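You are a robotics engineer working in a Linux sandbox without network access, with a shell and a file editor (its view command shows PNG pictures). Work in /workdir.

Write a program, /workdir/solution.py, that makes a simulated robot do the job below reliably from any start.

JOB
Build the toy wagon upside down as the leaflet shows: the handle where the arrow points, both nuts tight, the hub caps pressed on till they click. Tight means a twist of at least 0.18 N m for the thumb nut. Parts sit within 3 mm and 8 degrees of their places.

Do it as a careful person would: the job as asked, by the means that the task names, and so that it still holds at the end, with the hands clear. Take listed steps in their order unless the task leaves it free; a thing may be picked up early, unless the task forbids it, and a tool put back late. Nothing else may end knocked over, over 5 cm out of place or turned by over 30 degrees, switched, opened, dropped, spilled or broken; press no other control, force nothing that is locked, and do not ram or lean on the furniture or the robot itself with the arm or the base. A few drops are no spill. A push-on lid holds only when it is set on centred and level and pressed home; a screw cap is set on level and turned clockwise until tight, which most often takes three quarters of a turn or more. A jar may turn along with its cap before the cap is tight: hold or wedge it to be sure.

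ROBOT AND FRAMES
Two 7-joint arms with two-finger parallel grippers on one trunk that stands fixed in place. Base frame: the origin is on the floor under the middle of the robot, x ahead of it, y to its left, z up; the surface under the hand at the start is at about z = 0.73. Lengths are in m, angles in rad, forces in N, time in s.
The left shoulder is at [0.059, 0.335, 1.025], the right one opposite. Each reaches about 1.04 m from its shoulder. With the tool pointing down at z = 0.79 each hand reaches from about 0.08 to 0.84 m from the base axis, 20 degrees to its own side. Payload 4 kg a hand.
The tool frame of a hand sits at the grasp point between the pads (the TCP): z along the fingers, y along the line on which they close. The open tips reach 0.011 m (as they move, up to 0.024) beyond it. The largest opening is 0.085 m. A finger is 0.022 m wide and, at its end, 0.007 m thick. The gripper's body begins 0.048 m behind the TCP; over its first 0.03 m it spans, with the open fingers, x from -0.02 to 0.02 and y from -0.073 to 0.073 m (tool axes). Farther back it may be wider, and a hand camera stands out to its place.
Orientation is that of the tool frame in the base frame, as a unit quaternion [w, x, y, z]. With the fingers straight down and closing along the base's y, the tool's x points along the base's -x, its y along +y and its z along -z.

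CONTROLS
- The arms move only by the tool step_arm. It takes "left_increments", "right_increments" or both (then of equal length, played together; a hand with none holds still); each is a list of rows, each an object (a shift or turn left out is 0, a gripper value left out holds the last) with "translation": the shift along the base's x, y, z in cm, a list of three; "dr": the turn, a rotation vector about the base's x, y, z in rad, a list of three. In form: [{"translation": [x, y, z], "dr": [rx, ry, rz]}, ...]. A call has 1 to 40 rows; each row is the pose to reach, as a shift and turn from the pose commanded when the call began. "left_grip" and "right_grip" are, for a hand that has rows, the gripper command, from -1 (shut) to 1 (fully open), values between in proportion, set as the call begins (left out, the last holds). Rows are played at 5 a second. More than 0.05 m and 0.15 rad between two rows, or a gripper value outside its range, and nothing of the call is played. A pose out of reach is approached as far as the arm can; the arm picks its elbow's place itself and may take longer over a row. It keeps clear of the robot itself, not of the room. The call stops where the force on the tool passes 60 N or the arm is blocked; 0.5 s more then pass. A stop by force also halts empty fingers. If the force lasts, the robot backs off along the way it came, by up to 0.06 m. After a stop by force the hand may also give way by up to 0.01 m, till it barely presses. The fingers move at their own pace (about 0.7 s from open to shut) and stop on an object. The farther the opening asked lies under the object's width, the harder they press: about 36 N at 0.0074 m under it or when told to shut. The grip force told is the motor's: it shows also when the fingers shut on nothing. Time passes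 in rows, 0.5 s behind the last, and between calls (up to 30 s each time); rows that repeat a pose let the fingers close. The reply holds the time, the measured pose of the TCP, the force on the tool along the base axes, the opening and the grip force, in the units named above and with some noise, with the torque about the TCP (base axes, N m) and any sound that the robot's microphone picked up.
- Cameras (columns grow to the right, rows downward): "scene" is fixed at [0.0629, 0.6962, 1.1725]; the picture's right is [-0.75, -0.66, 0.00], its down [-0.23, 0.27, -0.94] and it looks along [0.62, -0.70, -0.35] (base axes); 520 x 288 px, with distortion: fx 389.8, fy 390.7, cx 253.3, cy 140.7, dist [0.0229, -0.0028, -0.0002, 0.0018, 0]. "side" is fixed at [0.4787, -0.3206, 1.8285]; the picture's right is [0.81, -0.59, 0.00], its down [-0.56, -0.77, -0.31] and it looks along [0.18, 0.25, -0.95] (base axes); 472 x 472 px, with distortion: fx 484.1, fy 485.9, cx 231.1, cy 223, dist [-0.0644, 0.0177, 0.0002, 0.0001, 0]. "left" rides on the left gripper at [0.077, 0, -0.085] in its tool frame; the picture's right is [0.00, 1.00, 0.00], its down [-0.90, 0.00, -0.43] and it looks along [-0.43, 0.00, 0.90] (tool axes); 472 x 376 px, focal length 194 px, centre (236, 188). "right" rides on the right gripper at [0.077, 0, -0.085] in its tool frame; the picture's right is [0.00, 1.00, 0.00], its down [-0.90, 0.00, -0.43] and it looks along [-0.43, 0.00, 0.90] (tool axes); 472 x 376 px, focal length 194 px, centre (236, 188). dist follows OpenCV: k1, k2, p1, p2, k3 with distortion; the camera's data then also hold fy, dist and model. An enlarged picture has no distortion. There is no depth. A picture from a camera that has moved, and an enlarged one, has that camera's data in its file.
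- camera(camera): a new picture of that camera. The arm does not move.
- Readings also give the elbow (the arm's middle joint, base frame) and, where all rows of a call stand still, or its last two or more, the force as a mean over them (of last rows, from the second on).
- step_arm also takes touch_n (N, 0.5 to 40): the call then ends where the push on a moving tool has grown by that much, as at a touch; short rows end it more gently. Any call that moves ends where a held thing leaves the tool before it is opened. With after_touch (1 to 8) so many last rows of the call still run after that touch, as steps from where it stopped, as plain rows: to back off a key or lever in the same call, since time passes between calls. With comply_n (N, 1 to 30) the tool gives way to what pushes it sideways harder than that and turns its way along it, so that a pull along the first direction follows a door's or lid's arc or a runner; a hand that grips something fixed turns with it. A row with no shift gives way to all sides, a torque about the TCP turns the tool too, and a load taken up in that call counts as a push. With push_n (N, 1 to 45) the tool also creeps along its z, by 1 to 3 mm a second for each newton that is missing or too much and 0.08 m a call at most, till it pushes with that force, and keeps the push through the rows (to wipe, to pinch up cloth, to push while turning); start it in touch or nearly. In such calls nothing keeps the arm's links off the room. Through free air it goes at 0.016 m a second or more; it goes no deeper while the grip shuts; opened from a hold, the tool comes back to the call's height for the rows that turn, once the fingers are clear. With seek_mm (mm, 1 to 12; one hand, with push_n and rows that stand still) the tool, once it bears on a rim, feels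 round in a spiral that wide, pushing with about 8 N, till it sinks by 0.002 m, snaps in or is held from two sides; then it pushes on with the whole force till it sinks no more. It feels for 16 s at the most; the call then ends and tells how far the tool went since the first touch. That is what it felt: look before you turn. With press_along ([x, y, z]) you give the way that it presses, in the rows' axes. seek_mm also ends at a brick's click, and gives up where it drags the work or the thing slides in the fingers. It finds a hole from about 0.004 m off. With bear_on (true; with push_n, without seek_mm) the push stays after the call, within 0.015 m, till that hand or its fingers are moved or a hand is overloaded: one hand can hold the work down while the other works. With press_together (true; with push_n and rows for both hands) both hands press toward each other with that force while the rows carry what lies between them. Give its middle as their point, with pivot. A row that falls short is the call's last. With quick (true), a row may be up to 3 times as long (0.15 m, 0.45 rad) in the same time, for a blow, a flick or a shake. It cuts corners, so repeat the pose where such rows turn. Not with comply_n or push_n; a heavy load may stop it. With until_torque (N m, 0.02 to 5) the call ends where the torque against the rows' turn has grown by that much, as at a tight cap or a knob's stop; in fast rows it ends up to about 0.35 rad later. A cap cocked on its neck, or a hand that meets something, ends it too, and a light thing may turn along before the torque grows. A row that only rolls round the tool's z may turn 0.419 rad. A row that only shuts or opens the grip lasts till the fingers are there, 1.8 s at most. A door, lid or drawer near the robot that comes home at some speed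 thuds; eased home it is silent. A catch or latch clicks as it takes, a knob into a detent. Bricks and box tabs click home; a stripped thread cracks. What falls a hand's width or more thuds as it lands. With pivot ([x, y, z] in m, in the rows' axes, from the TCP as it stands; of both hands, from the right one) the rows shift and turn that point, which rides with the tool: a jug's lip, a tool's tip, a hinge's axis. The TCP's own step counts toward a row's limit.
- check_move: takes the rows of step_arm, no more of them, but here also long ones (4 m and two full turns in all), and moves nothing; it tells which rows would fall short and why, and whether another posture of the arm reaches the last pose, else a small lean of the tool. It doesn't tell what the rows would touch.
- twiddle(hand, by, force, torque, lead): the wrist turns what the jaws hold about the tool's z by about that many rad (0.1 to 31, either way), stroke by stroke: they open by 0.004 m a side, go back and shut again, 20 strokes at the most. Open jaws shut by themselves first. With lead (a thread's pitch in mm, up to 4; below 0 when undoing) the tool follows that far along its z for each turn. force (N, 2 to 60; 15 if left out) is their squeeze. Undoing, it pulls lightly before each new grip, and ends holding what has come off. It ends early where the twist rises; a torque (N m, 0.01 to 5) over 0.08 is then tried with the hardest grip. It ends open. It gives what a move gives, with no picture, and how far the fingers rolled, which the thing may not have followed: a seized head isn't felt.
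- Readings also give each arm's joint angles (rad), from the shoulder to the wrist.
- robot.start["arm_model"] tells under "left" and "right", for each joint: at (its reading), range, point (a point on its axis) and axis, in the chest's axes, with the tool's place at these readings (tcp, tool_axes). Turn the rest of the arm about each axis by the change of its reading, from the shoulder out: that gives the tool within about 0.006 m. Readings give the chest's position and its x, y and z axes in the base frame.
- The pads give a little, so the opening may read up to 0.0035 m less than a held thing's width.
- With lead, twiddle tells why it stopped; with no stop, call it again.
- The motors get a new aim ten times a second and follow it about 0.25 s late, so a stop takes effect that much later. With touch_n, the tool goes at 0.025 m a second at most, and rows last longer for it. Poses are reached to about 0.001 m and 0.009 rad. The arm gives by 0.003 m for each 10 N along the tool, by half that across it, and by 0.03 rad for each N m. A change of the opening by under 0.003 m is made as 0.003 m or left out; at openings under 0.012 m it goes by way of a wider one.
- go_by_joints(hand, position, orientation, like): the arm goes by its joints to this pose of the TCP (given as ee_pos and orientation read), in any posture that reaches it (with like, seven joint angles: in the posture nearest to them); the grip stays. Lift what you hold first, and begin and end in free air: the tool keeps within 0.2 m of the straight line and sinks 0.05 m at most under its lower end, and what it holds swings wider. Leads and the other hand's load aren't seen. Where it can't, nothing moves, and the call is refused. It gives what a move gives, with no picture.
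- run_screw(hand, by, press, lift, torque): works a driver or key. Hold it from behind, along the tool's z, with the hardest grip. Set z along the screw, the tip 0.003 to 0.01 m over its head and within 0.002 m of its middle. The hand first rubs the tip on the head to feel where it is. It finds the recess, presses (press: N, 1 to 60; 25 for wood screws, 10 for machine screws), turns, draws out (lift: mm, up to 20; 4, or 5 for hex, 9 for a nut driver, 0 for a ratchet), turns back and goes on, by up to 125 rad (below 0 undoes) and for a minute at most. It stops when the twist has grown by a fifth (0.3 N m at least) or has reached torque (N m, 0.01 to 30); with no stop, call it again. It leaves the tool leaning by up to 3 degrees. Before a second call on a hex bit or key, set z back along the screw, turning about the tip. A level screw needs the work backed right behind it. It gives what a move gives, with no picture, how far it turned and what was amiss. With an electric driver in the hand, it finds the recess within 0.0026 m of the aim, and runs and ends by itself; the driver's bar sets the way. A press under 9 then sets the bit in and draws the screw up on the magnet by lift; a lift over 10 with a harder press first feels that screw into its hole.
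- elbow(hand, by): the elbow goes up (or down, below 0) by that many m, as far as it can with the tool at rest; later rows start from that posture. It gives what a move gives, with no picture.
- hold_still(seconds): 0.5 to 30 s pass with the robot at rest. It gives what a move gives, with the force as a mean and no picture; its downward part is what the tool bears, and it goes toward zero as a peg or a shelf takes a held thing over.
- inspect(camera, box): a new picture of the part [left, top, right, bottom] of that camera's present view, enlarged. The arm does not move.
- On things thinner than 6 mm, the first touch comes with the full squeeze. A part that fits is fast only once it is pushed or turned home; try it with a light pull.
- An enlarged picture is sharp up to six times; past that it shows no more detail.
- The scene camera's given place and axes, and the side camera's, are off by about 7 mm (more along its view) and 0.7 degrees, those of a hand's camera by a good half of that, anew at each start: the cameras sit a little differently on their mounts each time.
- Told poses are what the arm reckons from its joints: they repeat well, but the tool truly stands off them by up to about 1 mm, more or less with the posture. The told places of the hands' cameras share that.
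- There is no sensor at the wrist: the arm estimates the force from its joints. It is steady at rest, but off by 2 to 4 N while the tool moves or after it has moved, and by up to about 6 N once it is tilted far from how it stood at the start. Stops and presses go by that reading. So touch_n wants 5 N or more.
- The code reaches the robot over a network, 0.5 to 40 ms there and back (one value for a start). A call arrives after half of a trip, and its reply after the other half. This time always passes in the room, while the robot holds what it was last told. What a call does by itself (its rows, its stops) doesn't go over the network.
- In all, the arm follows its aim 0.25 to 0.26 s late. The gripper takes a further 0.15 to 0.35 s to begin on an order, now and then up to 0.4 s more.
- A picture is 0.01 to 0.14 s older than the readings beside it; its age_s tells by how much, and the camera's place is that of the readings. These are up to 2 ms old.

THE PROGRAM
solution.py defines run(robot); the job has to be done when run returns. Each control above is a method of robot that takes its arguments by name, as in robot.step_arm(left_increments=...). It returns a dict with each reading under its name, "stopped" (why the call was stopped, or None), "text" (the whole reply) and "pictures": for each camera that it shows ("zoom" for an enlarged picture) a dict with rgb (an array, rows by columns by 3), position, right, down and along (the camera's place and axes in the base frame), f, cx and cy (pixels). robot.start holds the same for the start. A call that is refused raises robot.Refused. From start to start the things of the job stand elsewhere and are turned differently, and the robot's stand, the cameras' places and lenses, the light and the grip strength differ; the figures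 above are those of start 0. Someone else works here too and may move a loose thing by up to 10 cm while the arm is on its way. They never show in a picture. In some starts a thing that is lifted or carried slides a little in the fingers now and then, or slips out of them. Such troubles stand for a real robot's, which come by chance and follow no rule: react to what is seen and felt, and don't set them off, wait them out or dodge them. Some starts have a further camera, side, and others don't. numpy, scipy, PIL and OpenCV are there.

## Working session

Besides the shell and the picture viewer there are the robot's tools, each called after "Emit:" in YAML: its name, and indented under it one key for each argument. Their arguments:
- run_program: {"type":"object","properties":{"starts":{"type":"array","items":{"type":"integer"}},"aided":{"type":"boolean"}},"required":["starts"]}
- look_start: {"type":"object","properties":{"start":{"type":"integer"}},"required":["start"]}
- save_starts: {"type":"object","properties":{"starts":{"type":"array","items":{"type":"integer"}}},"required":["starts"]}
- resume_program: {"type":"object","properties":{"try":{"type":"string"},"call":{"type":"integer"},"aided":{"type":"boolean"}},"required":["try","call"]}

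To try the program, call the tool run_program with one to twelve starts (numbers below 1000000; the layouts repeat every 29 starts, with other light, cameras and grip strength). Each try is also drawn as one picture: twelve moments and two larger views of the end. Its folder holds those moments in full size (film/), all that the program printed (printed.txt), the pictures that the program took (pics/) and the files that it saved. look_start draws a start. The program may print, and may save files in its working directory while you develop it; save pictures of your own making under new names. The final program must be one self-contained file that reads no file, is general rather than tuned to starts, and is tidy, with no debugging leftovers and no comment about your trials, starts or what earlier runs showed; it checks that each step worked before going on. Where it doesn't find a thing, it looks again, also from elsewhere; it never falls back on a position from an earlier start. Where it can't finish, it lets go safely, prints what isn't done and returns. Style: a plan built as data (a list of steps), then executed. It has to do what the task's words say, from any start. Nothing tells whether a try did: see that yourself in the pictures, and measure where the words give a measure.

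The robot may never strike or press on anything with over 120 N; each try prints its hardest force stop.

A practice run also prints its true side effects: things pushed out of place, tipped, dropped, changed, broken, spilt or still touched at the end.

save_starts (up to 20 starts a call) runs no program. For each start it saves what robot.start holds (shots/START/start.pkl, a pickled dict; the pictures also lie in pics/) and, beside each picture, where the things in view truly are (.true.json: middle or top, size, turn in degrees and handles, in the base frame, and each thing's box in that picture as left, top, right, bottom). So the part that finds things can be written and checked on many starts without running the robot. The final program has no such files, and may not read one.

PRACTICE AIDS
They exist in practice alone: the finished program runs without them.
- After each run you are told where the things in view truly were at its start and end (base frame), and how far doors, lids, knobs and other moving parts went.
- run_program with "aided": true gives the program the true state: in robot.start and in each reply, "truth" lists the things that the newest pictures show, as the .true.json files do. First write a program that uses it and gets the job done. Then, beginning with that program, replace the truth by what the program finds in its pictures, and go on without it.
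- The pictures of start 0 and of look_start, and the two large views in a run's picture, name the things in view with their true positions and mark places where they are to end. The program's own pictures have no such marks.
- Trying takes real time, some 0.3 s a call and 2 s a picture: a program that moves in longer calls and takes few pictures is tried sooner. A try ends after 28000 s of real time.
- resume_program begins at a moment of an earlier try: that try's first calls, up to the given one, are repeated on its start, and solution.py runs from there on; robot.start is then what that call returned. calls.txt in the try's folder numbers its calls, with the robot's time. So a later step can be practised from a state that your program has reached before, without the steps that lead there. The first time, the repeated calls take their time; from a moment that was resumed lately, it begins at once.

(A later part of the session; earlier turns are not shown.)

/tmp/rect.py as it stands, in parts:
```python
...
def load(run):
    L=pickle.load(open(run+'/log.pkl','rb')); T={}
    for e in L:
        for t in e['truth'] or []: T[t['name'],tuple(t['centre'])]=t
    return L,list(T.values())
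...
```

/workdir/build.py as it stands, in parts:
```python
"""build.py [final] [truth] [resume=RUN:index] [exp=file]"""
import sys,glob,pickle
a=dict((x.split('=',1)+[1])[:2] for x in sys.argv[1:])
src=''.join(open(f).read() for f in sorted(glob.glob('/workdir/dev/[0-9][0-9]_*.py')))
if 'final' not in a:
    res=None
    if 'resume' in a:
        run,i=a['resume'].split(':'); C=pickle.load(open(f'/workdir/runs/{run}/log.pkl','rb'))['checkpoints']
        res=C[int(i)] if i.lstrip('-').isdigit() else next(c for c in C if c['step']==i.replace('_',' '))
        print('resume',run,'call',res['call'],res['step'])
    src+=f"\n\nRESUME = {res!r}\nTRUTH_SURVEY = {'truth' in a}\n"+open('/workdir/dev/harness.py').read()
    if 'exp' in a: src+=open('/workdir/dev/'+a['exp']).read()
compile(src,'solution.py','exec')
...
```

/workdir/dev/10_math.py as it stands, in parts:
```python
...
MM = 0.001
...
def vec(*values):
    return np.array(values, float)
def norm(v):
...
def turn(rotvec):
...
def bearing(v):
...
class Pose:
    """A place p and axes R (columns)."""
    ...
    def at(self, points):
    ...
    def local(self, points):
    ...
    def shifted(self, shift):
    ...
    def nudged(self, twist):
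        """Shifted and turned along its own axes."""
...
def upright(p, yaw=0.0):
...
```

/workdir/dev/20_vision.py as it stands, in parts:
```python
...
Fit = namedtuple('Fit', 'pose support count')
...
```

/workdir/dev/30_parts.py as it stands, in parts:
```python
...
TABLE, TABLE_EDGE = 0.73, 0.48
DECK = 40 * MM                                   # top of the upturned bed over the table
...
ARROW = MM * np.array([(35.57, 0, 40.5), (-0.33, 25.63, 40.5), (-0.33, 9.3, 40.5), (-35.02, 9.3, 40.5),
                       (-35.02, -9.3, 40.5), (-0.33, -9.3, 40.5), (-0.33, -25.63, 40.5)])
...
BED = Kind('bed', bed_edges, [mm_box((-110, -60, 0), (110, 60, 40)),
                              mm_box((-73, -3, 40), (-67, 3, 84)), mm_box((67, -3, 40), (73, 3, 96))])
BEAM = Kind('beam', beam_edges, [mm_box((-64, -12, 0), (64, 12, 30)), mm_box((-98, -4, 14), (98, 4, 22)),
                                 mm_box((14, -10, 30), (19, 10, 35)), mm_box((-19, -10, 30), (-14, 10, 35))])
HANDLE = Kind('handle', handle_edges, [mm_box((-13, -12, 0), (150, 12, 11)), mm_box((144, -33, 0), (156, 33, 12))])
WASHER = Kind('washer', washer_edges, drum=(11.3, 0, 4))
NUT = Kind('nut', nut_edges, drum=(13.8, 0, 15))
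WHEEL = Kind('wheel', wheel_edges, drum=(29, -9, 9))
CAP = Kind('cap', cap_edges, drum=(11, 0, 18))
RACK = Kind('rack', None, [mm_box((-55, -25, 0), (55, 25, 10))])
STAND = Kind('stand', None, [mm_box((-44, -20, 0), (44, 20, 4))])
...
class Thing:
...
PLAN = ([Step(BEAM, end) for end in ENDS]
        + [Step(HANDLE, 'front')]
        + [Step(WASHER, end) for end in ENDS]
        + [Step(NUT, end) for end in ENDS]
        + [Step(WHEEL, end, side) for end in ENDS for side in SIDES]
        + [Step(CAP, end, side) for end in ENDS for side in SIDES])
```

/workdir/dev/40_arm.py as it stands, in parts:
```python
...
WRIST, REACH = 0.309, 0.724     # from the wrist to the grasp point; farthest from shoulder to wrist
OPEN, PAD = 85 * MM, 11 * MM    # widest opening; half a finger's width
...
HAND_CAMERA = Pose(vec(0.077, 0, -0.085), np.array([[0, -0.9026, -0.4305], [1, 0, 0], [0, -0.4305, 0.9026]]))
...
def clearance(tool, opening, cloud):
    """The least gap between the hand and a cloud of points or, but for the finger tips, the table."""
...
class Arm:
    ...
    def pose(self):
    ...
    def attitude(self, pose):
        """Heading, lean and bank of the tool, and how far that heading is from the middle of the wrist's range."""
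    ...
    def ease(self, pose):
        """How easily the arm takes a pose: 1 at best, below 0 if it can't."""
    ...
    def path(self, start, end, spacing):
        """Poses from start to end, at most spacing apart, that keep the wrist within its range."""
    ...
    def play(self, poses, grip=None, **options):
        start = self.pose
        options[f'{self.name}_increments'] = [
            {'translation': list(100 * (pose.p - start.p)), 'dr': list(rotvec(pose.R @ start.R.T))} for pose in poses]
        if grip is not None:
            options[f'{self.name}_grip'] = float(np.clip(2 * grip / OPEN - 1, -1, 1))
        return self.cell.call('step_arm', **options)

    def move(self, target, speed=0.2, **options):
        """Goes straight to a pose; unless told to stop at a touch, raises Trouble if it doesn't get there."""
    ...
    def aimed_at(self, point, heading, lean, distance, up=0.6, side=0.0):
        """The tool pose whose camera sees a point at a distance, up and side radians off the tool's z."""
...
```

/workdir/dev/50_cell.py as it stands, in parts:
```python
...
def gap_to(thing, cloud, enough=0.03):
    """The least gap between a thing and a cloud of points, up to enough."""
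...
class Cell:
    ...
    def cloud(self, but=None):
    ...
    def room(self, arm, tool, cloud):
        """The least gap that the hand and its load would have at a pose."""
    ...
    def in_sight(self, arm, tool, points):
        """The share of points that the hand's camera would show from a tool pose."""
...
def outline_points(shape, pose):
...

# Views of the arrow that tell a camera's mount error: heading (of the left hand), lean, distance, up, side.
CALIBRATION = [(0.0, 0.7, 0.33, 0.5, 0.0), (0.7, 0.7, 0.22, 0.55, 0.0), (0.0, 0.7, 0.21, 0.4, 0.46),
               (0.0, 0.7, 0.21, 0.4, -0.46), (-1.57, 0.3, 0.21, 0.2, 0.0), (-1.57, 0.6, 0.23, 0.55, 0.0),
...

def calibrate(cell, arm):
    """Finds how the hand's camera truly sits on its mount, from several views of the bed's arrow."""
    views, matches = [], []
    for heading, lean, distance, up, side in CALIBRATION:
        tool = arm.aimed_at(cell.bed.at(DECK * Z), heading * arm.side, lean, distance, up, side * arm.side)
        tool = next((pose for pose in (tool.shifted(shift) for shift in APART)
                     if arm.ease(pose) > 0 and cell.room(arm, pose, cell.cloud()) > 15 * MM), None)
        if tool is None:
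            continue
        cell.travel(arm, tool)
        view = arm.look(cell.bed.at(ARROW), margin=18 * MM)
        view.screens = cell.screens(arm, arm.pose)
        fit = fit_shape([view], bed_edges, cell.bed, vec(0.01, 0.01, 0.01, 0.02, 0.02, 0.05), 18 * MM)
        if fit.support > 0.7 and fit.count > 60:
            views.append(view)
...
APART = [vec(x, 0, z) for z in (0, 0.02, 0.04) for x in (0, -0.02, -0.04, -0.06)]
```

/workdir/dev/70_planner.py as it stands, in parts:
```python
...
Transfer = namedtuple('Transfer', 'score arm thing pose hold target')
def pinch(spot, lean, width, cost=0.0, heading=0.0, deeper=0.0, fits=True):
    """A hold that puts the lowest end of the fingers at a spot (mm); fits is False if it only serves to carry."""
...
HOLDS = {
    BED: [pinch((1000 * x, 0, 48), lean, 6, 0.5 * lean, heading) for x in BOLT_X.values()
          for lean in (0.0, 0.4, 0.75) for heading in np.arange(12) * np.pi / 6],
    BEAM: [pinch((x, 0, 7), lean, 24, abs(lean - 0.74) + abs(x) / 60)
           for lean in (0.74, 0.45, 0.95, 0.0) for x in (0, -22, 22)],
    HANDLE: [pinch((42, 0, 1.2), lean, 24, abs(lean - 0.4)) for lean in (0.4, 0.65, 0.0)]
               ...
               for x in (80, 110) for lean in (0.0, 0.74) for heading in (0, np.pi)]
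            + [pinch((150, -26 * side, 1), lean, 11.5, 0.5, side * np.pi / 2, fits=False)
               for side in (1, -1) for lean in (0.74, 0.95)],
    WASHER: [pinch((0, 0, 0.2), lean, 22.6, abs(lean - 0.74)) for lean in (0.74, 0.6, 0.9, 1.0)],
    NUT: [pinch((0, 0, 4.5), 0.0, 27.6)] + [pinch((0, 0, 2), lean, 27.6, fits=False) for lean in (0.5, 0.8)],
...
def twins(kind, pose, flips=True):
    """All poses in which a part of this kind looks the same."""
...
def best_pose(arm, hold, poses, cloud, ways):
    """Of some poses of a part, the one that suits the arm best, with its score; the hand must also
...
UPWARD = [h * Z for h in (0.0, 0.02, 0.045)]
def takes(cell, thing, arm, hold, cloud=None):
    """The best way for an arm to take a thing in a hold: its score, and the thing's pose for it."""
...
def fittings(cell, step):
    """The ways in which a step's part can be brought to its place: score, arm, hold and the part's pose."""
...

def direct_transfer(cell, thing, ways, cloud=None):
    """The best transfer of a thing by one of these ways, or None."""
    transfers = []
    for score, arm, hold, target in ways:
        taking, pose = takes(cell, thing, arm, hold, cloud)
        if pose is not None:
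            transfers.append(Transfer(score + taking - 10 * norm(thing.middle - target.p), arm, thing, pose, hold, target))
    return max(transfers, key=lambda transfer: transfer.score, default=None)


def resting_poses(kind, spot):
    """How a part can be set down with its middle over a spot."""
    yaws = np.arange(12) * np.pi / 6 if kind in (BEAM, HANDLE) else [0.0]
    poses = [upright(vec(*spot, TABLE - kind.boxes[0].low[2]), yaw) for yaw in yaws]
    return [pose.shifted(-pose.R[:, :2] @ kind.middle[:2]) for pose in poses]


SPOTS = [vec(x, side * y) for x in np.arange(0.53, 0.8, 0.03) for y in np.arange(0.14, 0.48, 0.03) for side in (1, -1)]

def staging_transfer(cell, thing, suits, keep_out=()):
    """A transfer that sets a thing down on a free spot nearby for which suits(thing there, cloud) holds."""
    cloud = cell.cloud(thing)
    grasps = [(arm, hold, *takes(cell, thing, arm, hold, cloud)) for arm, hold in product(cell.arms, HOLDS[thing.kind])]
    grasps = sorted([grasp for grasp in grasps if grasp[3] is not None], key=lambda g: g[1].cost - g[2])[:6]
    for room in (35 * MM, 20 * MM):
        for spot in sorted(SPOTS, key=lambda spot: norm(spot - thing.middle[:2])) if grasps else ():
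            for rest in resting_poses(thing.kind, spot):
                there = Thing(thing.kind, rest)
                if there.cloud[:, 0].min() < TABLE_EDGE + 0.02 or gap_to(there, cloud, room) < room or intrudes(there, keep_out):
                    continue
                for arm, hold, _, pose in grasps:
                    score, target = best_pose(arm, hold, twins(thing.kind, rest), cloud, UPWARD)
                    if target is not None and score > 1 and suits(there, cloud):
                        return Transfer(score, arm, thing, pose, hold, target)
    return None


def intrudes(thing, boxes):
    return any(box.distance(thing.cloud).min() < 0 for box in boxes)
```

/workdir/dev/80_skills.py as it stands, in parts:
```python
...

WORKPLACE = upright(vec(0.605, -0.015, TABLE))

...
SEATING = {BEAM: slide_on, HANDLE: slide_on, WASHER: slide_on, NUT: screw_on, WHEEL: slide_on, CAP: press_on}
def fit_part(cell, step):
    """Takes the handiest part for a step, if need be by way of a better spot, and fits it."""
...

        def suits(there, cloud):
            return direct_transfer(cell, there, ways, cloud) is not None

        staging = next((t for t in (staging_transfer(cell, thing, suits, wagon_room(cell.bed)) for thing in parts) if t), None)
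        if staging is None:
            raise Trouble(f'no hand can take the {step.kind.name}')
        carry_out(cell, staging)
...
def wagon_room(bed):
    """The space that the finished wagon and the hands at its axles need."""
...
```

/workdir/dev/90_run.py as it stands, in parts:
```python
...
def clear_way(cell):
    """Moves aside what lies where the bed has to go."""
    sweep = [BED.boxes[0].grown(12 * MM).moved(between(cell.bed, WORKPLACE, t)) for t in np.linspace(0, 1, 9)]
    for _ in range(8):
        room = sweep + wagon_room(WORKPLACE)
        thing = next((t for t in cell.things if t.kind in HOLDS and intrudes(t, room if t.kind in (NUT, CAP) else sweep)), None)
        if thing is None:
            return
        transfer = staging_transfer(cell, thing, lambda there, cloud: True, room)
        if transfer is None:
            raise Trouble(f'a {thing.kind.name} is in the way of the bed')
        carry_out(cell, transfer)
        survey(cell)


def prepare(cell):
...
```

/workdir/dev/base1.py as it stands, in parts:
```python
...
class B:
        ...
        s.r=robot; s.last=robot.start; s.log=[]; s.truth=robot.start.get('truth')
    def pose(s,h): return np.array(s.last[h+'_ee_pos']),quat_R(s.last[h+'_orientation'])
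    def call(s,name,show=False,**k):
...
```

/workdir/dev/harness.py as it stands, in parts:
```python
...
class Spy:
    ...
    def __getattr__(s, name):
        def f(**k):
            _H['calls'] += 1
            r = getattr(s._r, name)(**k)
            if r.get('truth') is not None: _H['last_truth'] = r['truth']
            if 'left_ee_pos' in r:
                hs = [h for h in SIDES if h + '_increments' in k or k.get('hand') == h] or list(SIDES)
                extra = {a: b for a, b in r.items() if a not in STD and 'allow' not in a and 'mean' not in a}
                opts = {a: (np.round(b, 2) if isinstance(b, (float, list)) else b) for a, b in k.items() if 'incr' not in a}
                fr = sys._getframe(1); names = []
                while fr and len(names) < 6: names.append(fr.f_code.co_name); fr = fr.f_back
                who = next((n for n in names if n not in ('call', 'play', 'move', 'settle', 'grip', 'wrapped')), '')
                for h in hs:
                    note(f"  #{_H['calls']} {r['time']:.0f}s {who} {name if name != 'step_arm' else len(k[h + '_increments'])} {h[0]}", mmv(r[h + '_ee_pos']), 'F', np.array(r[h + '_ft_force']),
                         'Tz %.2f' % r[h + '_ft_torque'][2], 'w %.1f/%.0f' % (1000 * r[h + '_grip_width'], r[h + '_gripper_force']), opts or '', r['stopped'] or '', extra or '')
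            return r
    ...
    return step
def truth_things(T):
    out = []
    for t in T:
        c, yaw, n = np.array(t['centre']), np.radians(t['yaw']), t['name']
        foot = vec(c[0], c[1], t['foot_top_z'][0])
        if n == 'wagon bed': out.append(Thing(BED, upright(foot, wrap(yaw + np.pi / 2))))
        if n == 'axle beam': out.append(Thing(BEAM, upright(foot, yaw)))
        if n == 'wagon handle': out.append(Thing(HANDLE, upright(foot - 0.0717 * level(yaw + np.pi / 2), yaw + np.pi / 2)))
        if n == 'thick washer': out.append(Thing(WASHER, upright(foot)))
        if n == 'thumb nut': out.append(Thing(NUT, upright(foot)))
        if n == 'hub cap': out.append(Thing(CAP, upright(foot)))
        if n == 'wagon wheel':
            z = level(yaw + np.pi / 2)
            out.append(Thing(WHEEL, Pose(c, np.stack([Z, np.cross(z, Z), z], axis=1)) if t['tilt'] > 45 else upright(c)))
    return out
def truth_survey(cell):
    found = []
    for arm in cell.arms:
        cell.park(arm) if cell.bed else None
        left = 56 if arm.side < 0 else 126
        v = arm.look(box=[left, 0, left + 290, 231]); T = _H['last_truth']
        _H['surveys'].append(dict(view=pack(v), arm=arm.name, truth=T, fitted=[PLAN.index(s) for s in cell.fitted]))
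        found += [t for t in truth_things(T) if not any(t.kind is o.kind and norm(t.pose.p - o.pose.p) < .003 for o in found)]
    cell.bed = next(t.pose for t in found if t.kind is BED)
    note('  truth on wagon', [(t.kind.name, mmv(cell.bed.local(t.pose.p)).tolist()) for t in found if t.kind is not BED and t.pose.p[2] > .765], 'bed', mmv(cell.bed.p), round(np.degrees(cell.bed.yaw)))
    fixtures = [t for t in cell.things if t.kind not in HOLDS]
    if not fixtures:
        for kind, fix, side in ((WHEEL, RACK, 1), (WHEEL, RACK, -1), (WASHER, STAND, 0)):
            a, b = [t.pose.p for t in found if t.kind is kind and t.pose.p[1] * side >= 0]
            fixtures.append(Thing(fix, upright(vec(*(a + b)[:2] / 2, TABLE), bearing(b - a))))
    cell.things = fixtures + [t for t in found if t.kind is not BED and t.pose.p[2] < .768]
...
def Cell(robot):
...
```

View /tmp/a.png

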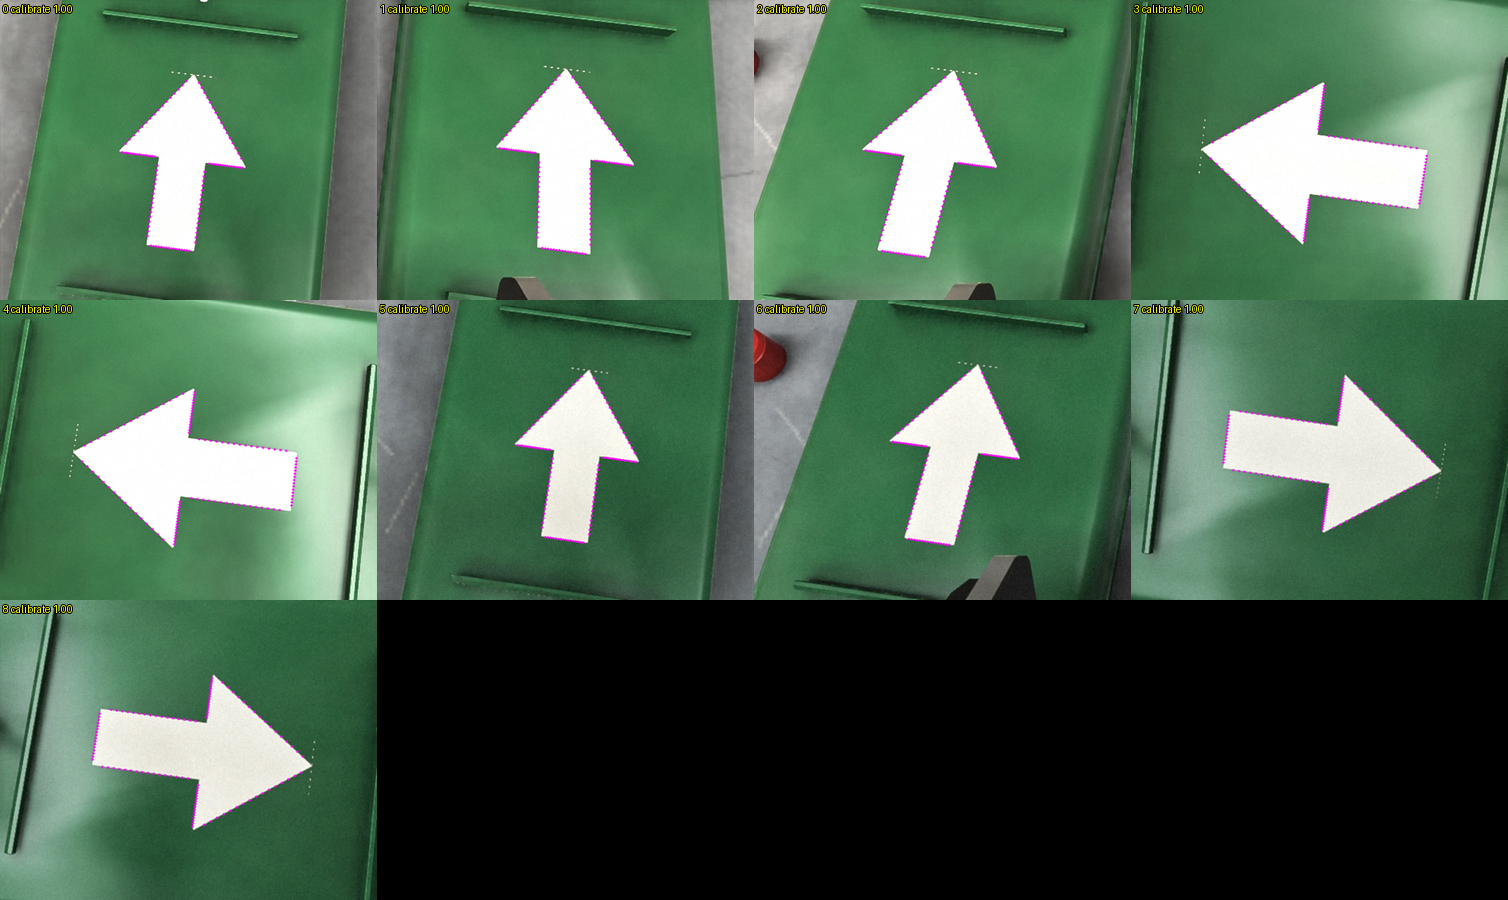

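```bash
cd /workdir && cat > mock.py <<'E'
"""Kinematic mock: checks the planner on saved layouts."""
import sys,glob,json,pickle,time
sys.path.insert(0,'/workdir')
exec(''.join(open(f).read() for f in sorted(glob.glob('/workdir/dev/[0-9][0-9]_*.py'))))
H=open('/workdir/dev/harness.py').read()
exec(H[H.index('def truth_things'):H.index('def truth_survey')])
np.set_printoptions(precision=2,suppress=True,linewidth=200)
def layout(s):
    T={}
    for f in glob.glob(f'/workdir/shots/{s}/pics/*.true.json'):
        for t in json.load(open(f))['things']: T[(t['name'],tuple(t['centre']))]=t
    found=truth_things(T.values()); fx=[]
    for kind, fix, side in ((WHEEL, RACK, 1), (WHEEL, RACK, -1), (WASHER, STAND, 0)):
        P=[t.pose.p for t in found if t.kind is kind and t.pose.p[1] * side >= 0]
        if len(P)==2: a,b=P; fx.append(Thing(fix, upright(vec(*(a + b)[:2] / 2, TABLE), bearing(b - a))))
    return next(t.pose for t in found if t.kind is BED), fx+[t for t in found if t.kind is not BED]
class Robot:
    def __init__(s,n):
        s.start=pickle.load(open(f'/workdir/shots/{n}/start.pkl','rb')); s.r=dict(s.start); s.r['stopped']=None; s.calls=0; s.rows=0; s.worst=1; s.width=0.02
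    def step_arm(s,**k):
        s.calls+=1
        for arm in s.cell.arms:
            h=arm.name
            if h+'_increments' in k:
                p0=arm.pose; s.rows+=len(k[h+'_increments'])
                for row in k[h+'_increments']:
                    P=Pose(p0.p+np.array(row['translation'])/100,turn(row['dr'])@p0.R)
                    d=norm(P.p-WRIST*P.z-arm.shoulder)
                    if d>0.733: print('   OUT OF REACH',h,round(d,3),P.p,arm.attitude(P)); break
                s.r[h+'_ee_pos']=P.p; q=Rotation.from_matrix(P.R).as_quat(); s.r[h+'_orientation']=[q[3],*q[:3]]
            if h+'_grip' in k: s.r[h+'_grip_width']=(k[h+'_grip']+1)/2*OPEN or s.width
        return dict(s.r)
def mock_cell(n):
    r=Robot(n); cell=r.cell=Cell(r); cell.bed,cell.things=layout(n)
    cell.locate=lambda arm,thing,*a,**k: Fit(thing.pose,1,100)
    for arm in cell.arms: arm.move(arm.park)
    return cell
E
cat > /tmp/cal.py <<'E'
exec(open('/workdir/mock.py').read())
cells=[mock_cell(n) for n in range(20)]
cands=[(h,l,d,u,s) for h in (0.35,0,-0.8,-1.57,-2.4) for l in (-0.5,0,0.3,0.7,1.0) for d in (.2,.26,.34) for u in (0.1,.55) for s in (-.45,0,.45) if abs(u-l)<1.0]
def tools(cell,arm,c):
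    h,l,d,u,s=c; t=arm.aimed_at(cell.bed.at(DECK*Z),h*arm.side,l,d,u,s*arm.side)
    return next((p for p in (t.shifted(x) for x in APART[:3]+APART[4:7]) if arm.ease(p)>0 and cell.room(arm,p,cell._c)>15*MM and cell.in_sight(arm,p,outline_points(bed_edges,cell.bed))>.9),None)
for c in cells: c._c=c.cloud()
order=sorted(cells,key=lambda c:-c.bed.p[0])
ok=[c for c in cands if all(tools(cell,arm,c) is not None for cell in order for arm in cell.arms)]
print(len(cands),len(ok))
cell=order[0]; arm=cell.arms[0]
def info(c):
    T=tools(cell,arm,c); cam=T*HAND_CAMERA; P=ARROW
    def f(x):
        C=(T.nudged(vec(*x[9:12],*x[12:15]))*HAND_CAMERA).nudged(x[:6]); q=C.local(cell.bed.nudged(vec(x[6],x[7],0,0,0,x[8])).at(P*(1+x[15])-vec(0,0,.0405*x[15])))
        return (q[:,:2]/q[:,2:]*194*3/0.15).ravel()
    J=np.stack([(f(1e-6*e)-f(0*e))/1e-6 for e in np.eye(16)],1); A=J.T@J
    A[9:,9:]+=np.diag(vec(.0003,.0003,.0003,.001,.001,.001,.002)**-2)
    return A[:9,:9]-A[:9,9:]@np.linalg.solve(A[9:,9:],A[9:,:9])
I={c:info(c) for c in ok}; P0=np.diag(vec(.005,.005,.005,.007,.007,.007,1,1,1)**-2)
pt=HAND_CAMERA.local(vec(0,0,.04)); G=np.c_[np.eye(3),np.cross(np.eye(3),pt).T,np.zeros((3,3))]
def cost(S): C=np.linalg.inv(P0+sum(I[c] for c in S)); return np.sqrt(np.trace(G@C@G.T))*1e3
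for n in (4,5,6):
    S=list(ok[:n])
    for it in range(4):
        for k in range(n): S[k]=min(ok,key=lambda c:cost(S[:k]+[c]+S[k+1:])+10*(c in S[:k]+S[k+1:]))
    C=np.linalg.inv(P0+sum(I[c] for c in S)); print(n,S,cost(S),np.sqrt(np.diag(C))*1e3)
E
time python3 /tmp/cal.py
```

```text
405 142
4 [(-2.4, -0.5, 0.2, 0.1, -0.45), (-1.57, 1.0, 0.2, 0.55, 0), (0.35, 0, 0.2, 0.55, 0.45), (0.35, 0.3, 0.2, 0.55, 0)] 0.3436575915394955 [0.29 0.26 0.24 1.13 1.21 1.71 0.19 0.18 1.76]
5 [(-2.4, -0.5, 0.2, 0.1, -0.45), (-2.4, 0, 0.2, 0.55, 0), (-0.8, 1.0, 0.2, 0.55, -0.45), (0.35, 0, 0.2, 0.55, 0.45), (0.35, 0.7, 0.2, 0.1, 0.45)] 0.3036928474686178 [0.21 0.21 0.21 0.82 0.79 1.28 0.17 0.17 1.25]
6 [(-2.4, -0.5, 0.2, 0.1, -0.45), (-2.4, 0, 0.2, 0.55, -0.45), (-1.57, 0.7, 0.2, 0.1, 0.45), (0.35, 0, 0.2, 0.55, 0.45), (0.35, 0, 0.2, 0.1, 0.45), (0.35, 0.3, 0.2, 0.55, 0)] 0.27966665286876713 [0.22 0.2  0.2  0.85 0.99 1.46 0.17 0.15 1.54]
real	0m17.363s
user	0m16.882s
sys	0m0.251s
```

```bash
cd /workdir && python3 - <<'E'
s=open('dev/50_cell.py').read()
a=s.index("CALIBRATION = ["); b=s.index("def calibrate")
s=s[:a]+'''CALIBRATION = [(0.35, 0.7, 0.1, 0.45), (0.35, 0.0, 0.55, 0.45), (0.35, 0.3, 0.55, 0.0),
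               (-0.8, 1.0, 0.55, -0.45), (-2.4, 0.0, 0.55, 0.0), (-2.4, -0.5, 0.1, -0.45)]
APART = [vec(x, 0, z) for z in (0, 0.02, 0.04) for x in (0, -0.02, -0.04, -0.06)]


'''+s[b:]
s=s.replace("heading (of the left hand), lean, distance, up, side.","heading, lean, up and side, for the left hand.")
s=s.replace("for heading, lean, distance, up, side in","for heading, lean, up, side in").replace("lean, distance, up, side * arm.side","lean, 0.2, up, side * arm.side")
s=s[:s.rindex("\n\nAPART = ")]
s=s.replace("cell.cloud()) > 15 * MM), None)","cell.cloud()) > 20 * MM), None)")
open('dev/50_cell.py','w').write(s)
E
cat > /tmp/plan.py <<'E'
exec(open('/workdir/mock.py').read())
def survey(cell): pass
_pick=pick
def pick(cell,t):
    cell.robot.width=t.hold.width; a=lambda p: np.round(t.arm.attitude(p * t.hold.tool)[0], 2).tolist()
    if V or t.target.p[2]<.76 or t.score<MINS: print(f"   {t.arm.name} {t.thing.kind.name} {t.pose.p*1000//1} {a(t.pose)} -> {t.target.p*1000//1} {a(t.target)} score {t.score:.2f}")
    _pick(cell,t)
SEATING[NUT]=SEATING[CAP]=slide_on
V='v' in sys.argv; MINS=-0.5
for n in [int(a) for a in sys.argv[1:] if a.isdigit()] or range(20):
    t0=time.time(); cell=mock_cell(n); print(n,'bed',cell.bed.p,round(cell.bed.yaw,2))
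    for a in cell.arms: a.calibrated=True
    try:
        for step in PLAN:
            prepare(cell); fit_part(cell,step)
    except Trouble as e: print('  TROUBLE',step,e)
    print('  calls',cell.robot.calls,'rows',cell.robot.rows,'cpu %.0f'%(time.time()-t0))
E
python3 /tmp/plan.py 0 v
```

```text
0 bed [0.71 0.03 0.73] -0.14
   right beam [ 548. -301.  730.] [0.96, 0.74, -0.0] -> [534. -15. 770.] [1.57, 0.74, -0.0] score 0.91
   left beam [579. 273. 730.] [-1.62, 0.74, -0.0] -> [675. -15. 770.] [-1.57, 0.74, -0.0] score 0.69
  TROUBLE front handle no hand can take the handle
  calls 51 rows 355 cpu 1
```

```bash
cd /workdir && cat > /tmp/d.py <<'E'
exec(open('/workdir/mock.py').read())
cell=mock_cell(0); cell.bed=WORKPLACE; cell.things=[t for t in cell.things if t.kind is not BEAM]; cell.fitted=PLAN[:2]
h=next(t for t in cell.things if t.kind is HANDLE); print(h.pose.p,h.pose.yaw)
arm=cell.arms[0]
for hold in HOLDS[HANDLE]:
    t=h.pose*hold.tool; print(arm.attitude(t)[0],round(arm.ease(t),2),round(clearance(t,hold.width+12*MM,cell.cloud(h))*1e3,1),takes(cell,h,arm,hold)[0])
print([(round(w[0],2),w[1].name) for w in fittings(cell,PLAN[2])])
E
python3 /tmp/d.py
```

```text
[0.9  0.08 0.73] 1.6929693744344996
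[ 1.69  0.4  -0.  ] -6.44 30.0 -inf
[ 1.69  0.65 -0.  ] -7.63 25.0 -inf
[ 1.69 -0.   -0.  ] -4.77 30.0 -inf
[ 1.69 -0.   -0.  ] -4.35 30.0 -inf
[-1.45 -0.   -0.  ] -4.35 30.0 -inf
[ 1.69  0.74 -0.  ] -7.4 22.6 -inf
[-1.45  0.74 -0.  ] -2.93 22.6 -inf
[ 1.69 -0.   -0.  ] -4.04 30.0 -inf
[-1.45 -0.   -0.  ] -4.04 30.0 -inf
[ 1.69  0.74 -0.  ] -6.89 22.6 -inf
[-1.45  0.74 -0.  ] -2.87 22.6 -inf
[-3.02  0.74 -0.  ] -11.59 21.9 -inf
[-3.02  0.95 -0.  ] -13.26 15.7 -inf
[ 0.12  0.74 -0.  ] 1.0 -3.5 -inf
[ 0.12  0.95 -0.  ] 1.0 -25.1 -inf
[(np.float64(1.72), 'left'), (np.float64(1.47), 'left'), (np.float64(1.92), 'right'), (np.float64(1.66), 'right')]
```

```bash
cd /workdir && sed -i 's/for side in (1, -1) for lean in (0.74, 0.95)\]/for side in (1, -1) for lean in (0.45, 0.6, 0.75)]/; s/for lean in (0.74, 0.6, 0.9, 1.0)\]/for lean in (0.74, 0.62, 0.5, 0.9)]/' dev/70_planner.py && time python3 /tmp/plan.py
```

```text
0 bed [0.71 0.03 0.73] -0.14
   left handle [904.  83. 730.] [0.12, 0.45, -0.0] -> [650. 251. 730.] [0.0, 0.45, -0.0] score 1.99
  calls 329 rows 1881 cpu 10
1 bed [0.69 0.04 0.73] 0.07
   right cap [553. -70. 730.] [0.79, -0.0, -0.0] -> [ 530. -170.  730.] [0.52, -0.0, -0.0] score 1.99
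   left handle [825. 181. 730.] [0.12, 0.45, -0.0] -> [765. 140. 730.] [-0.52, 0.45, -0.0] score 1.98
  calls 335 rows 1927 cpu 10
2 bed [0.68 0.   0.73] 0.12
   right cap [ 731. -127.  730.] [0.26, 0.78, -0.0] -> [ 650. -260.  730.] [0.26, 0.78, -0.0] score 1.99
  TROUBLE front handle no hand can take the handle
  calls 66 rows 445 cpu 2
3 bed [ 0.68 -0.03  0.73] 0.21
   left cap [594.  89. 730.] [-0.79, -0.0, -0.0] -> [590. 140. 730.] [-0.52, -0.0, -0.0] score 1.99
   left handle [820. 209. 730.] [-0.05, 0.75, -0.0] -> [765. 320. 730.] [-0.52, 0.75, -0.0] score 1.94
   left handle [765. 320. 730.] [1.05, 0.4, -0.0] -> [675. -15. 800.] [0.0, 0.4, -0.0] score -0.62
   right nut [ 808. -327.  730.] [0.26, 0.5, -0.0] -> [ 770. -320.  730.] [0.26, 0.5, -0.0] score 1.97
  calls 354 rows 1995 cpu 10
4 bed [ 0.68 -0.02  0.73] -0.66
  TROUBLE front handle no hand can take the handle
  calls 52 rows 371 cpu 1
5 bed [0.67 0.02 0.73] -0.59
   left handle [893. 160. 730.] [-0.05, 0.45, -0.0] -> [765. 110. 730.] [-0.52, 0.45, -0.0] score 1.74
   right washer [ 932. -169.  738.] [0.52, 0.74, -0.0] -> [534. -15. 800.] [1.31, 0.74, -0.0] score -0.77
   right nut [ 791. -339.  730.] [0.26, 0.5, -0.0] -> [ 770. -350.  730.] [0.26, 0.5, -0.0] score 1.99
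   right nut [ 770. -350.  730.] [0.26, -0.0, -0.0] -> [675. -15. 815.] [0.79, -0.0, -0.0] score -0.58
  calls 341 rows 1955 cpu 9
6 bed [ 0.65 -0.03  0.73] 0.05
   left cap [604.  89. 730.] [-0.79, -0.0, -0.0] -> [620. 140. 730.] [-0.52, -0.0, -0.0] score 1.99
   right cap [ 682. -150.  730.] [0.52, 0.78, -0.0] -> [ 650. -170.  730.] [0.52, 0.78, -0.0] score 1.99
   right cap [ 523. -149.  730.] [0.79, -0.0, -0.0] -> [ 620. -260.  730.] [0.52, -0.0, -0.0] score 1.99
   left handle [805.  88. 730.] [0.07, 0.45, -0.0] -> [765. 110. 730.] [-0.52, 0.45, -0.0] score 1.98
  calls 370 rows 2064 cpu 10
7 bed [0.64 0.03 0.73] -0.44
   right beam [ 587. -175.  730.] [1.59, 0.74, -0.0] -> [ 560. -260.  730.] [1.05, 0.74, -0.0] score 1.90
   right cap [ 648. -120.  730.] [0.52, 0.78, -0.0] -> [ 530. -170.  730.] [-0.26, 0.78, -0.0] score 1.87
   left handle [851.  30. 730.] [0.05, 0.45, -0.0] -> [680. 315. 730.] [-1.05, 0.45, -0.0] score 1.74
   left handle [680. 315. 730.] [0.52, 0.4, -0.0] -> [675. -15. 800.] [0.0, 0.4, -0.0] score -0.91
  calls 356 rows 2039 cpu 11
8 bed [ 0.65 -0.02  0.73] -0.1
   left beam [584. 152. 730.] [-1.95, 0.45, -0.0] -> [590. 170. 730.] [-0.52, 0.45, -0.0] score 2.00
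   left handle [877.  41. 730.] [0.23, 0.6, -0.0] -> [710. 315. 730.] [-1.05, 0.6, -0.0] score 1.09
  calls 344 rows 1949 cpu 10
9 bed [0.64 0.   0.73] -0.02
   left cap [710. 105. 730.] [-1.05, -0.0, -0.0] -> [740. 140. 730.] [-0.52, -0.0, -0.0] score 1.48
   left handle [856. 204. 730.] [0.35, 0.45, -0.0] -> [765. 350. 730.] [-0.52, 0.45, -0.0] score 1.94
   left handle [765. 350. 730.] [1.05, 0.4, -0.0] -> [675. -15. 800.] [0.0, 0.4, -0.0] score -0.89
  calls 335 rows 1910 cpu 10
10 bed [ 0.66 -0.04  0.73] -0.3
   left handle [908.  97. 730.] [-0.99, 0.74, -0.0] -> [560. 131. 730.] [-1.57, 0.74, -0.0] score 1.85
   right nut [ 792. -342.  730.] [-0.0, 0.5, -0.0] -> [ 770. -350.  730.] [0.26, 0.5, -0.0] score 1.99
   right nut [ 770. -350.  730.] [0.26, -0.0, -0.0] -> [675. -15. 815.] [0.79, -0.0, -0.0] score -0.58
  calls 343 rows 1971 cpu 10
11 bed [ 0.68 -0.03  0.73] 0.0
   left handle [813. 197. 730.] [-0.12, 0.75, -0.0] -> [765. 290. 730.] [-0.52, 0.75, -0.0] score 1.94
   right nut [ 833. -369.  730.] [0.26, 0.5, -0.0] -> [ 770. -380.  730.] [0.26, 0.5, -0.0] score 1.99
   right nut [ 770. -380.  730.] [0.26, -0.0, -0.0] -> [675. -15. 815.] [0.79, -0.0, -0.0] score -0.90
  calls 343 rows 1928 cpu 9
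12 bed [0.67 0.02 0.73] -0.47
   left handle [880. 189. 730.] [-1.08, 0.74, -0.0] -> [620. 191. 730.] [-1.57, 0.74, -0.0] score 1.16
  calls 334 rows 1926 cpu 11
13 bed [ 0.65 -0.03  0.73] -0.52
   left handle [866.  66. 730.] [-0.35, 0.6, -0.0] -> [710. 285. 730.] [-1.05, 0.6, -0.0] score 1.40
  calls 329 rows 1884 cpu 9
14 bed [ 0.64 -0.01  0.73] 0.58
   right beam [ 571. -230.  730.] [1.48, 0.74, -0.0] -> [ 560. -260.  730.] [1.05, 0.74, -0.0] score 1.90
   left handle [832. 208. 730.] [0.05, 0.45, -0.0] -> [765. 290. 730.] [-0.52, 0.45, -0.0] score 1.95
  calls 340 rows 1933 cpu 9
15 bed [ 0.71 -0.02  0.73] -0.02
   right cap [559. -73. 730.] [0.79, -0.0, -0.0] -> [ 650. -260.  730.] [0.52, -0.0, -0.0] score 1.99
   left handle [823. 143. 730.] [0.0, 0.45, -0.0] -> [765. 110. 730.] [-0.52, 0.45, -0.0] score 1.86
  calls 336 rows 1925 cpu 10
16 bed [ 0.65 -0.04  0.73] 0.58
   left handle [824. 137. 730.] [-0.05, 0.45, -0.0] -> [680. 285. 730.] [-1.05, 0.45, -0.0] score 1.90
  calls 329 rows 1875 cpu 9
17 bed [0.65 0.01 0.73] 0.37
   left handle [853. 194. 730.] [0.21, 0.6, -0.0] -> [710. 315. 730.] [-1.05, 0.6, -0.0] score 1.09
  calls 323 rows 1873 cpu 10
18 bed [0.71 0.02 0.73] 0.17
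   right cap [ 632. -128.  730.] [0.52, 0.78, -0.0] -> [ 530. -320.  730.] [0.79, 0.78, -0.0] score 1.91
   left handle [824. 204. 730.] [-0.07, 0.45, -0.0] -> [765. 140. 730.] [-0.52, 0.45, -0.0] score 1.40
   right nut [ 772. -353.  730.] [0.26, -0.0, -0.0] -> [675. -15. 815.] [0.79, -0.0, -0.0] score -0.68
  calls 336 rows 1922 cpu 9
19 bed [ 0.67 -0.05  0.73] 0.44
   left handle [822. 155. 730.] [0.02, 0.45, -0.0] -> [765. 260. 730.] [-0.52, 0.45, -0.0] score 1.96
   right nut [ 780. -377.  730.] [0.26, 0.5, -0.0] -> [ 770. -380.  730.] [0.26, 0.5, -0.0] score 1.99
   right nut [ 770. -380.  730.] [0.26, -0.0, -0.0] -> [675. -15. 815.] [0.79, -0.0, -0.0] score -0.90
  calls 336 rows 1925 cpu 10
real	3m1.043s
user	2m59.431s
sys	0m0.111s
```

```bash
cd /workdir && python3 - <<'E'
s=open('dev/70_planner.py').read()
s=s.replace('''            + [pinch((150, -26 * side, 1), lean, 11.5, 0.5, side * np.pi / 2, fits=False)
               for side in (1, -1) for lean in (0.45, 0.6, 0.75)],''','''            + [pinch((150, y * side, 1), lean, 11.5, 0.5, side * np.pi / 2, fits=False) for side in (1, -1)
               for lean, y in ((0.15, -29), (0.3, -31.5), (0.45, -33), (0.6, -30.5), (0.75, -26.5),
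                               (0.3, 23), (0.5, 22), (0.75, 25))],''')
a=s.index("def direct_transfer"); b=s.index("def resting_poses")
s=s[:a]+'''def direct_transfer(cell, thing, ways):
    """The best transfer of a thing by one of these ways, or None."""
    transfers = []
    for score, arm, hold, target in ways:
        taking, pose = takes(cell, thing, arm, hold)
        if pose is not None:
            transfers.append(Transfer(score + taking - 10 * norm(thing.middle - target.p), arm, thing, pose, hold, target))
    return max(transfers, key=lambda transfer: transfer.score, default=None)


'''+s[b:]
a=s.index("def staging_transfer"); b=s.index("def intrudes")
s=s[:a]+'''def staging_transfer(cell, thing, next_holds, keep_out):
    """A transfer that sets a thing down on a free spot nearby, where it can be taken in one of next_holds."""
    cloud = cell.cloud(thing)
    grasps = [(arm, hold, *takes(cell, thing, arm, hold, cloud)) for arm, hold in product(cell.arms, HOLDS[thing.kind])]
    grasps = sorted([grasp for grasp in grasps if grasp[3] is not None], key=lambda g: g[1].cost - g[2])[:4]
    spots = sorted(SPOTS, key=lambda spot: norm(spot - thing.middle[:2])) if grasps else []
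    for (room, least), spot in product(((35 * MM, 1.7), (20 * MM, 1.3), (12 * MM, 0.3)), spots):
        for rest in resting_poses(thing.kind, spot):
            there = Thing(thing.kind, rest)
            if there.cloud[:, 0].min() < TABLE_EDGE + 0.02 or gap_to(there, cloud, room) < room or intrudes(there, keep_out):
                continue
            for arm, hold, _, pose in grasps:
                score, target = best_pose(arm, hold, twins(thing.kind, rest), cloud, UPWARD)
                if score > least and any(takes(cell, there, *then, cloud)[0] > least for then in next_holds):
                    return Transfer(score, arm, thing, pose, hold, target)
    return None


'''+s[b:]
open('dev/70_planner.py','w').write(s)
s=open('dev/80_skills.py').read()
s=s.replace('''
        def suits(there, cloud):
            return direct_transfer(cell, there, ways, cloud) is not None

        staging = next((t for t in (staging_transfer(cell, thing, suits, wagon_room(cell.bed)) for thing in parts) if t), None)
''','''        holds = [(arm, hold) for _, arm, hold, _ in ways]
        staging = next((t for t in (staging_transfer(cell, thing, holds, wagon_room(cell.bed)) for thing in parts) if t), None)
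''')
open('dev/80_skills.py','w').write(s)
s=open('dev/90_run.py').read()
s=s.replace("transfer = staging_transfer(cell, thing, lambda there, cloud: True, room)","holds = [(arm, HOLDS[thing.kind][0]) for arm in cell.arms if arm.side * thing.middle[1] >= 0]\n        transfer = staging_transfer(cell, thing, holds, room)")
open('dev/90_run.py','w').write(s)
E
cat > /tmp/d.py <<'E'
exec(open('/workdir/mock.py').read())
cell=mock_cell(0); cell.things=[]
for yaw in (0,-.15,.15):
  for x in (.595,.615,.635,.655):
    row=[]
    for y in (-.06,-.03,0,.03):
        cell.bed=upright((x,y,TABLE),yaw); sc=[]
        for k in (2,6,9,10,13,14):
            cell.fitted=PLAN[:k]; w=fittings(cell,PLAN[k]); w=[a for a in w if PLAN[k].kind is not NUT or a[1].side<0]
            sc.append((round(max([a[0] for a in w]+[-9]),1),k))
        row.append(min(sc))
    print(yaw,x,[(float(a),b) for a,b in row])
E
python3 /tmp/d.py & python3 /tmp/plan.py 2 3 4 7 9 17 19 | cut -c1-150; wait
```

```text
0 0.595 [(1.2, 13), (1.2, 13), (1.2, 13), (1.2, 6)]
0 0.615 [(1.2, 13), (1.2, 13), (-9.0, 6), (-9.0, 6)]
0 0.635 [(1.2, 9), (-9.0, 6), (-9.0, 6), (-9.0, 6)]
0 0.655 [(-9.0, 6), (-9.0, 6), (-9.0, 6), (-9.0, 6)]
-0.15 0.595 [(1.2, 13), (1.2, 13), (1.2, 13), (1.2, 13)]
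-0.15 0.615 [(1.2, 9), (1.2, 13), (1.2, 13), (-9.0, 6)]
-0.15 0.635 [(1.0, 13), (1.1, 6), (-9.0, 6), (-9.0, 6)]
-0.15 0.655 [(-9.0, 6), (-9.0, 6), (-9.0, 6), (-9.0, 6)]
0.15 0.595 [(1.2, 13), (1.2, 13), (1.2, 13), (-9.0, 6)]
0.15 0.615 [(1.2, 13), (1.2, 13), (-9.0, 6), (-9.0, 6)]
0.15 0.635 [(1.2, 6), (-9.0, 6), (-9.0, 6), (-9.0, 6)]
0.15 0.655 [(-9.0, 6), (-9.0, 6), (-9.0, 6), (-9.0, 6)]
2 bed [0.68 0.   0.73] 0.12
   right cap [ 731. -127.  730.] [0.26, 0.78, -0.0] -> [ 650. -260.  730.] [0.26, 0.78, -0.0] score 1.99
   left handle [803. 135. 730.] [0.05, 0.3, -0.0] -> [620. 191. 730.] [-0.0, 0.3, -0.0] score 1.97
   right nut [ 819. -315.  730.] [0.0, 0.5, -0.0] -> [ 740. -350.  730.] [0.26, 0.5, -0.0] score 1.99
  calls 361 rows 2046 cpu 11
3 bed [ 0.68 -0.03  0.73] 0.21
   left cap [594.  89. 730.] [-0.79, -0.0, -0.0] -> [590. 140. 730.] [-0.52, -0.0, -0.0] score 1.99
   left handle [820. 209. 730.] [-0.05, 0.75, -0.0] -> [765. 320. 730.] [-0.52, 0.75, -0.0] score 1.94
   left handle [765. 320. 730.] [1.05, 0.4, -0.0] -> [675. -15. 800.] [0.0, 0.4, -0.0] score -0.62
   right nut [ 808. -327.  730.] [0.26, 0.5, -0.0] -> [ 740. -320.  730.] [0.26, 0.5, -0.0] score 2.00
  calls 354 rows 1995 cpu 10
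4 bed [ 0.68 -0.02  0.73] -0.66
   left handle [830. 124. 730.] [0.02, 0.5, -0.0] -> [765. 320. 730.] [-0.52, 0.5, -0.0] score 1.94
   left handle [765. 320. 730.] [1.05, 0.4, -0.0] -> [675. -15. 800.] [0.0, 0.4, -0.0] score -0.62
   right nut [ 781. -325.  730.] [0.79, 0.5, -0.0] -> [ 740. -350.  730.] [0.26, 0.5, -0.0] score 1.99
  calls 343 rows 1956 cpu 11
7 bed [0.64 0.03 0.73] -0.44
   right beam [ 587. -175.  730.] [1.59, 0.74, -0.0] -> [ 560. -260.  730.] [1.05, 0.74, -0.0] score 1.90
   right cap [ 648. -120.  730.] [0.52, 0.78, -0.0] -> [ 530. -170.  730.] [-0.26, 0.78, -0.0] score 1.87
   left handle [851.  30. 730.] [0.05, 0.3, -0.0] -> [765. 320. 730.] [-0.52, 0.3, -0.0] score 1.82
   left handle [765. 320. 730.] [1.05, 0.4, -0.0] -> [675. -15. 800.] [0.0, 0.4, -0.0] score -0.62
  calls 354 rows 2031 cpu 12
9 bed [0.64 0.   0.73] -0.02
   left cap [710. 105. 730.] [-0.79, 0.5, -0.0] -> [740. 140. 730.] [-1.05, 0.5, -0.0] score 1.94
   left handle [856. 204. 730.] [0.35, 0.3, -0.0] -> [735. 350. 730.] [-0.52, 0.3, -0.0] score 1.95
   left handle [735. 350. 730.] [1.05, 0.4, -0.0] -> [675. -15. 800.] [0.0, 0.4, -0.0] score -0.82
  calls 335 rows 1906 cpu 11
17 bed [0.65 0.01 0.73] 0.37
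   left handle [853. 194. 730.] [0.21, 0.3, -0.0] -> [765. 320. 730.] [-0.52, 0.3, -0.0] score 1.82
   left handle [765. 320. 730.] [1.05, 0.4, -0.0] -> [675. -15. 800.] [0.0, 0.4, -0.0] score -0.62
  calls 321 rows 1862 cpu 11
19 bed [ 0.67 -0.05  0.73] 0.44
   left handle [822. 155. 730.] [0.02, 0.3, -0.0] -> [765. 260. 730.] [-0.52, 0.3, -0.0] score 1.96
   right nut [ 780. -377.  730.] [0.26, 0.5, -0.0] -> [ 740. -380.  730.] [0.26, 0.5, -0.0] score 1.99
  calls 336 rows 1925 cpu 10
```

```bash
cd /workdir && sed -i 's/WORKPLACE = upright(vec(0.605, -0.015, TABLE))/WORKPLACE = upright(vec(0.598, -0.015, TABLE))/' dev/80_skills.py && python3 build.py truth
```

```text
(no output)
```

Emit:
run_program:
  starts: [0]
  aided: true

```text
start 0: the program ran to its end; ended at 146 s after 90 calls; force stops 0; side effects: none; picture: runs/007_start0/film.png
truly, at the start (base frame, m): wagon bed middle [0.712, 0.03, 0.778], turned -98.0 degrees; axle beam middle [0.579, 0.273, 0.747], turned -93.0 degrees; wagon wheel middle [0.725, 0.305, 0.764], turned -176.0 degrees; wagon wheel middle [0.73, 0.239, 0.764], turned -176.0 degrees; thick washer middle [0.867, -0.223, 0.74], turned -106.0 degrees; axle beam middle [0.548, -0.301, 0.747], turned -125.0 degrees; wagon wheel middle [0.745, -0.219, 0.764], turned 2.0 degrees; wagon wheel middle [0.747, -0.285, 0.764], turned 2.0 degrees; thick washer middle [0.853, -0.271, 0.74], turned -106.0 degrees; wagon handle middle [0.896, 0.155, 0.736], turned 7.0 degrees; hub cap middle [0.626, 0.137, 0.739], turned -115.0 degrees; hub cap middle [0.769, 0.148, 0.739], turned -78.0 degrees; thumb nut middle [0.567, -0.391, 0.737], turned -92.0 degrees; hub cap middle [0.568, -0.16, 0.739], turned -115.0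 degrees; hub cap middle [0.635, -0.304, 0.739], turned -84.0 degrees; thumb nut middle [0.688, -0.372, 0.737], turned -127.0 degrees
truly, at the end (base frame, m): wagon bed middle [0.597, -0.005, 0.778], turned -82.0 degrees; axle beam middle [0.579, 0.273, 0.747], turned -93.0 degrees; wagon wheel middle [0.725, 0.305, 0.764], turned -176.0 degrees; wagon wheel middle [0.73, 0.239, 0.764], turned -176.0 degrees; thick washer middle [0.867, -0.223, 0.74], turned -106.0 degrees; axle beam middle [0.586, -0.25, 0.747], turned -126.0 degrees; wagon wheel middle [0.745, -0.219, 0.764], turned 2.0 degrees; wagon wheel middle [0.747, -0.285, 0.764], turned 2.0 degrees; thick washer middle [0.853, -0.271, 0.74], turned -106.0 degrees; wagon handle middle [0.896, 0.155, 0.736], turned 7.0 degrees; hub cap middle [0.626, 0.137, 0.739], turned -115.0 degrees; hub cap middle [0.769, 0.148, 0.739], turned -78.0 degrees; thumb nut middle [0.567, -0.391, 0.737], turned -92.0 degrees; hub cap middle [0.568, -0.16, 0.739], turned -115.0 degrees; hub cap middle [0.635, -0.304, 0.739], turned -84.0 degrees; thumb nut middle [0.688, -0.372, 0.737], turned -127.0 degrees
  ~~~~~~~~~~~~~~~~~~~~~~~~~~~~~~~~~~~~~^^^^^^^^^^^^
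  File "solution.py", line 1147, in run
    fit_part(cell, step)
    ~~~~~~~~^^^^^^^^^^^^
  File "solution.py", line 1198, in wrapped
    try: return fn(*a, **k)
                ~~^^^^^^^^^
  File "solution.py", line 1097, in fit_part
    pick(cell, transfer)
    ~~~~^^^^^^^^^^^^^^^^
  File "solution.py", line 1198, in wrapped
    try: return fn(*a, **k)
                ~~^^^^^^^^^
  File "solution.py", line 921, in pick
    raise Trouble(f'the {thing.kind.name} is not where it was seen')
<run_path>.Trouble: the beam is not where it was seen
```

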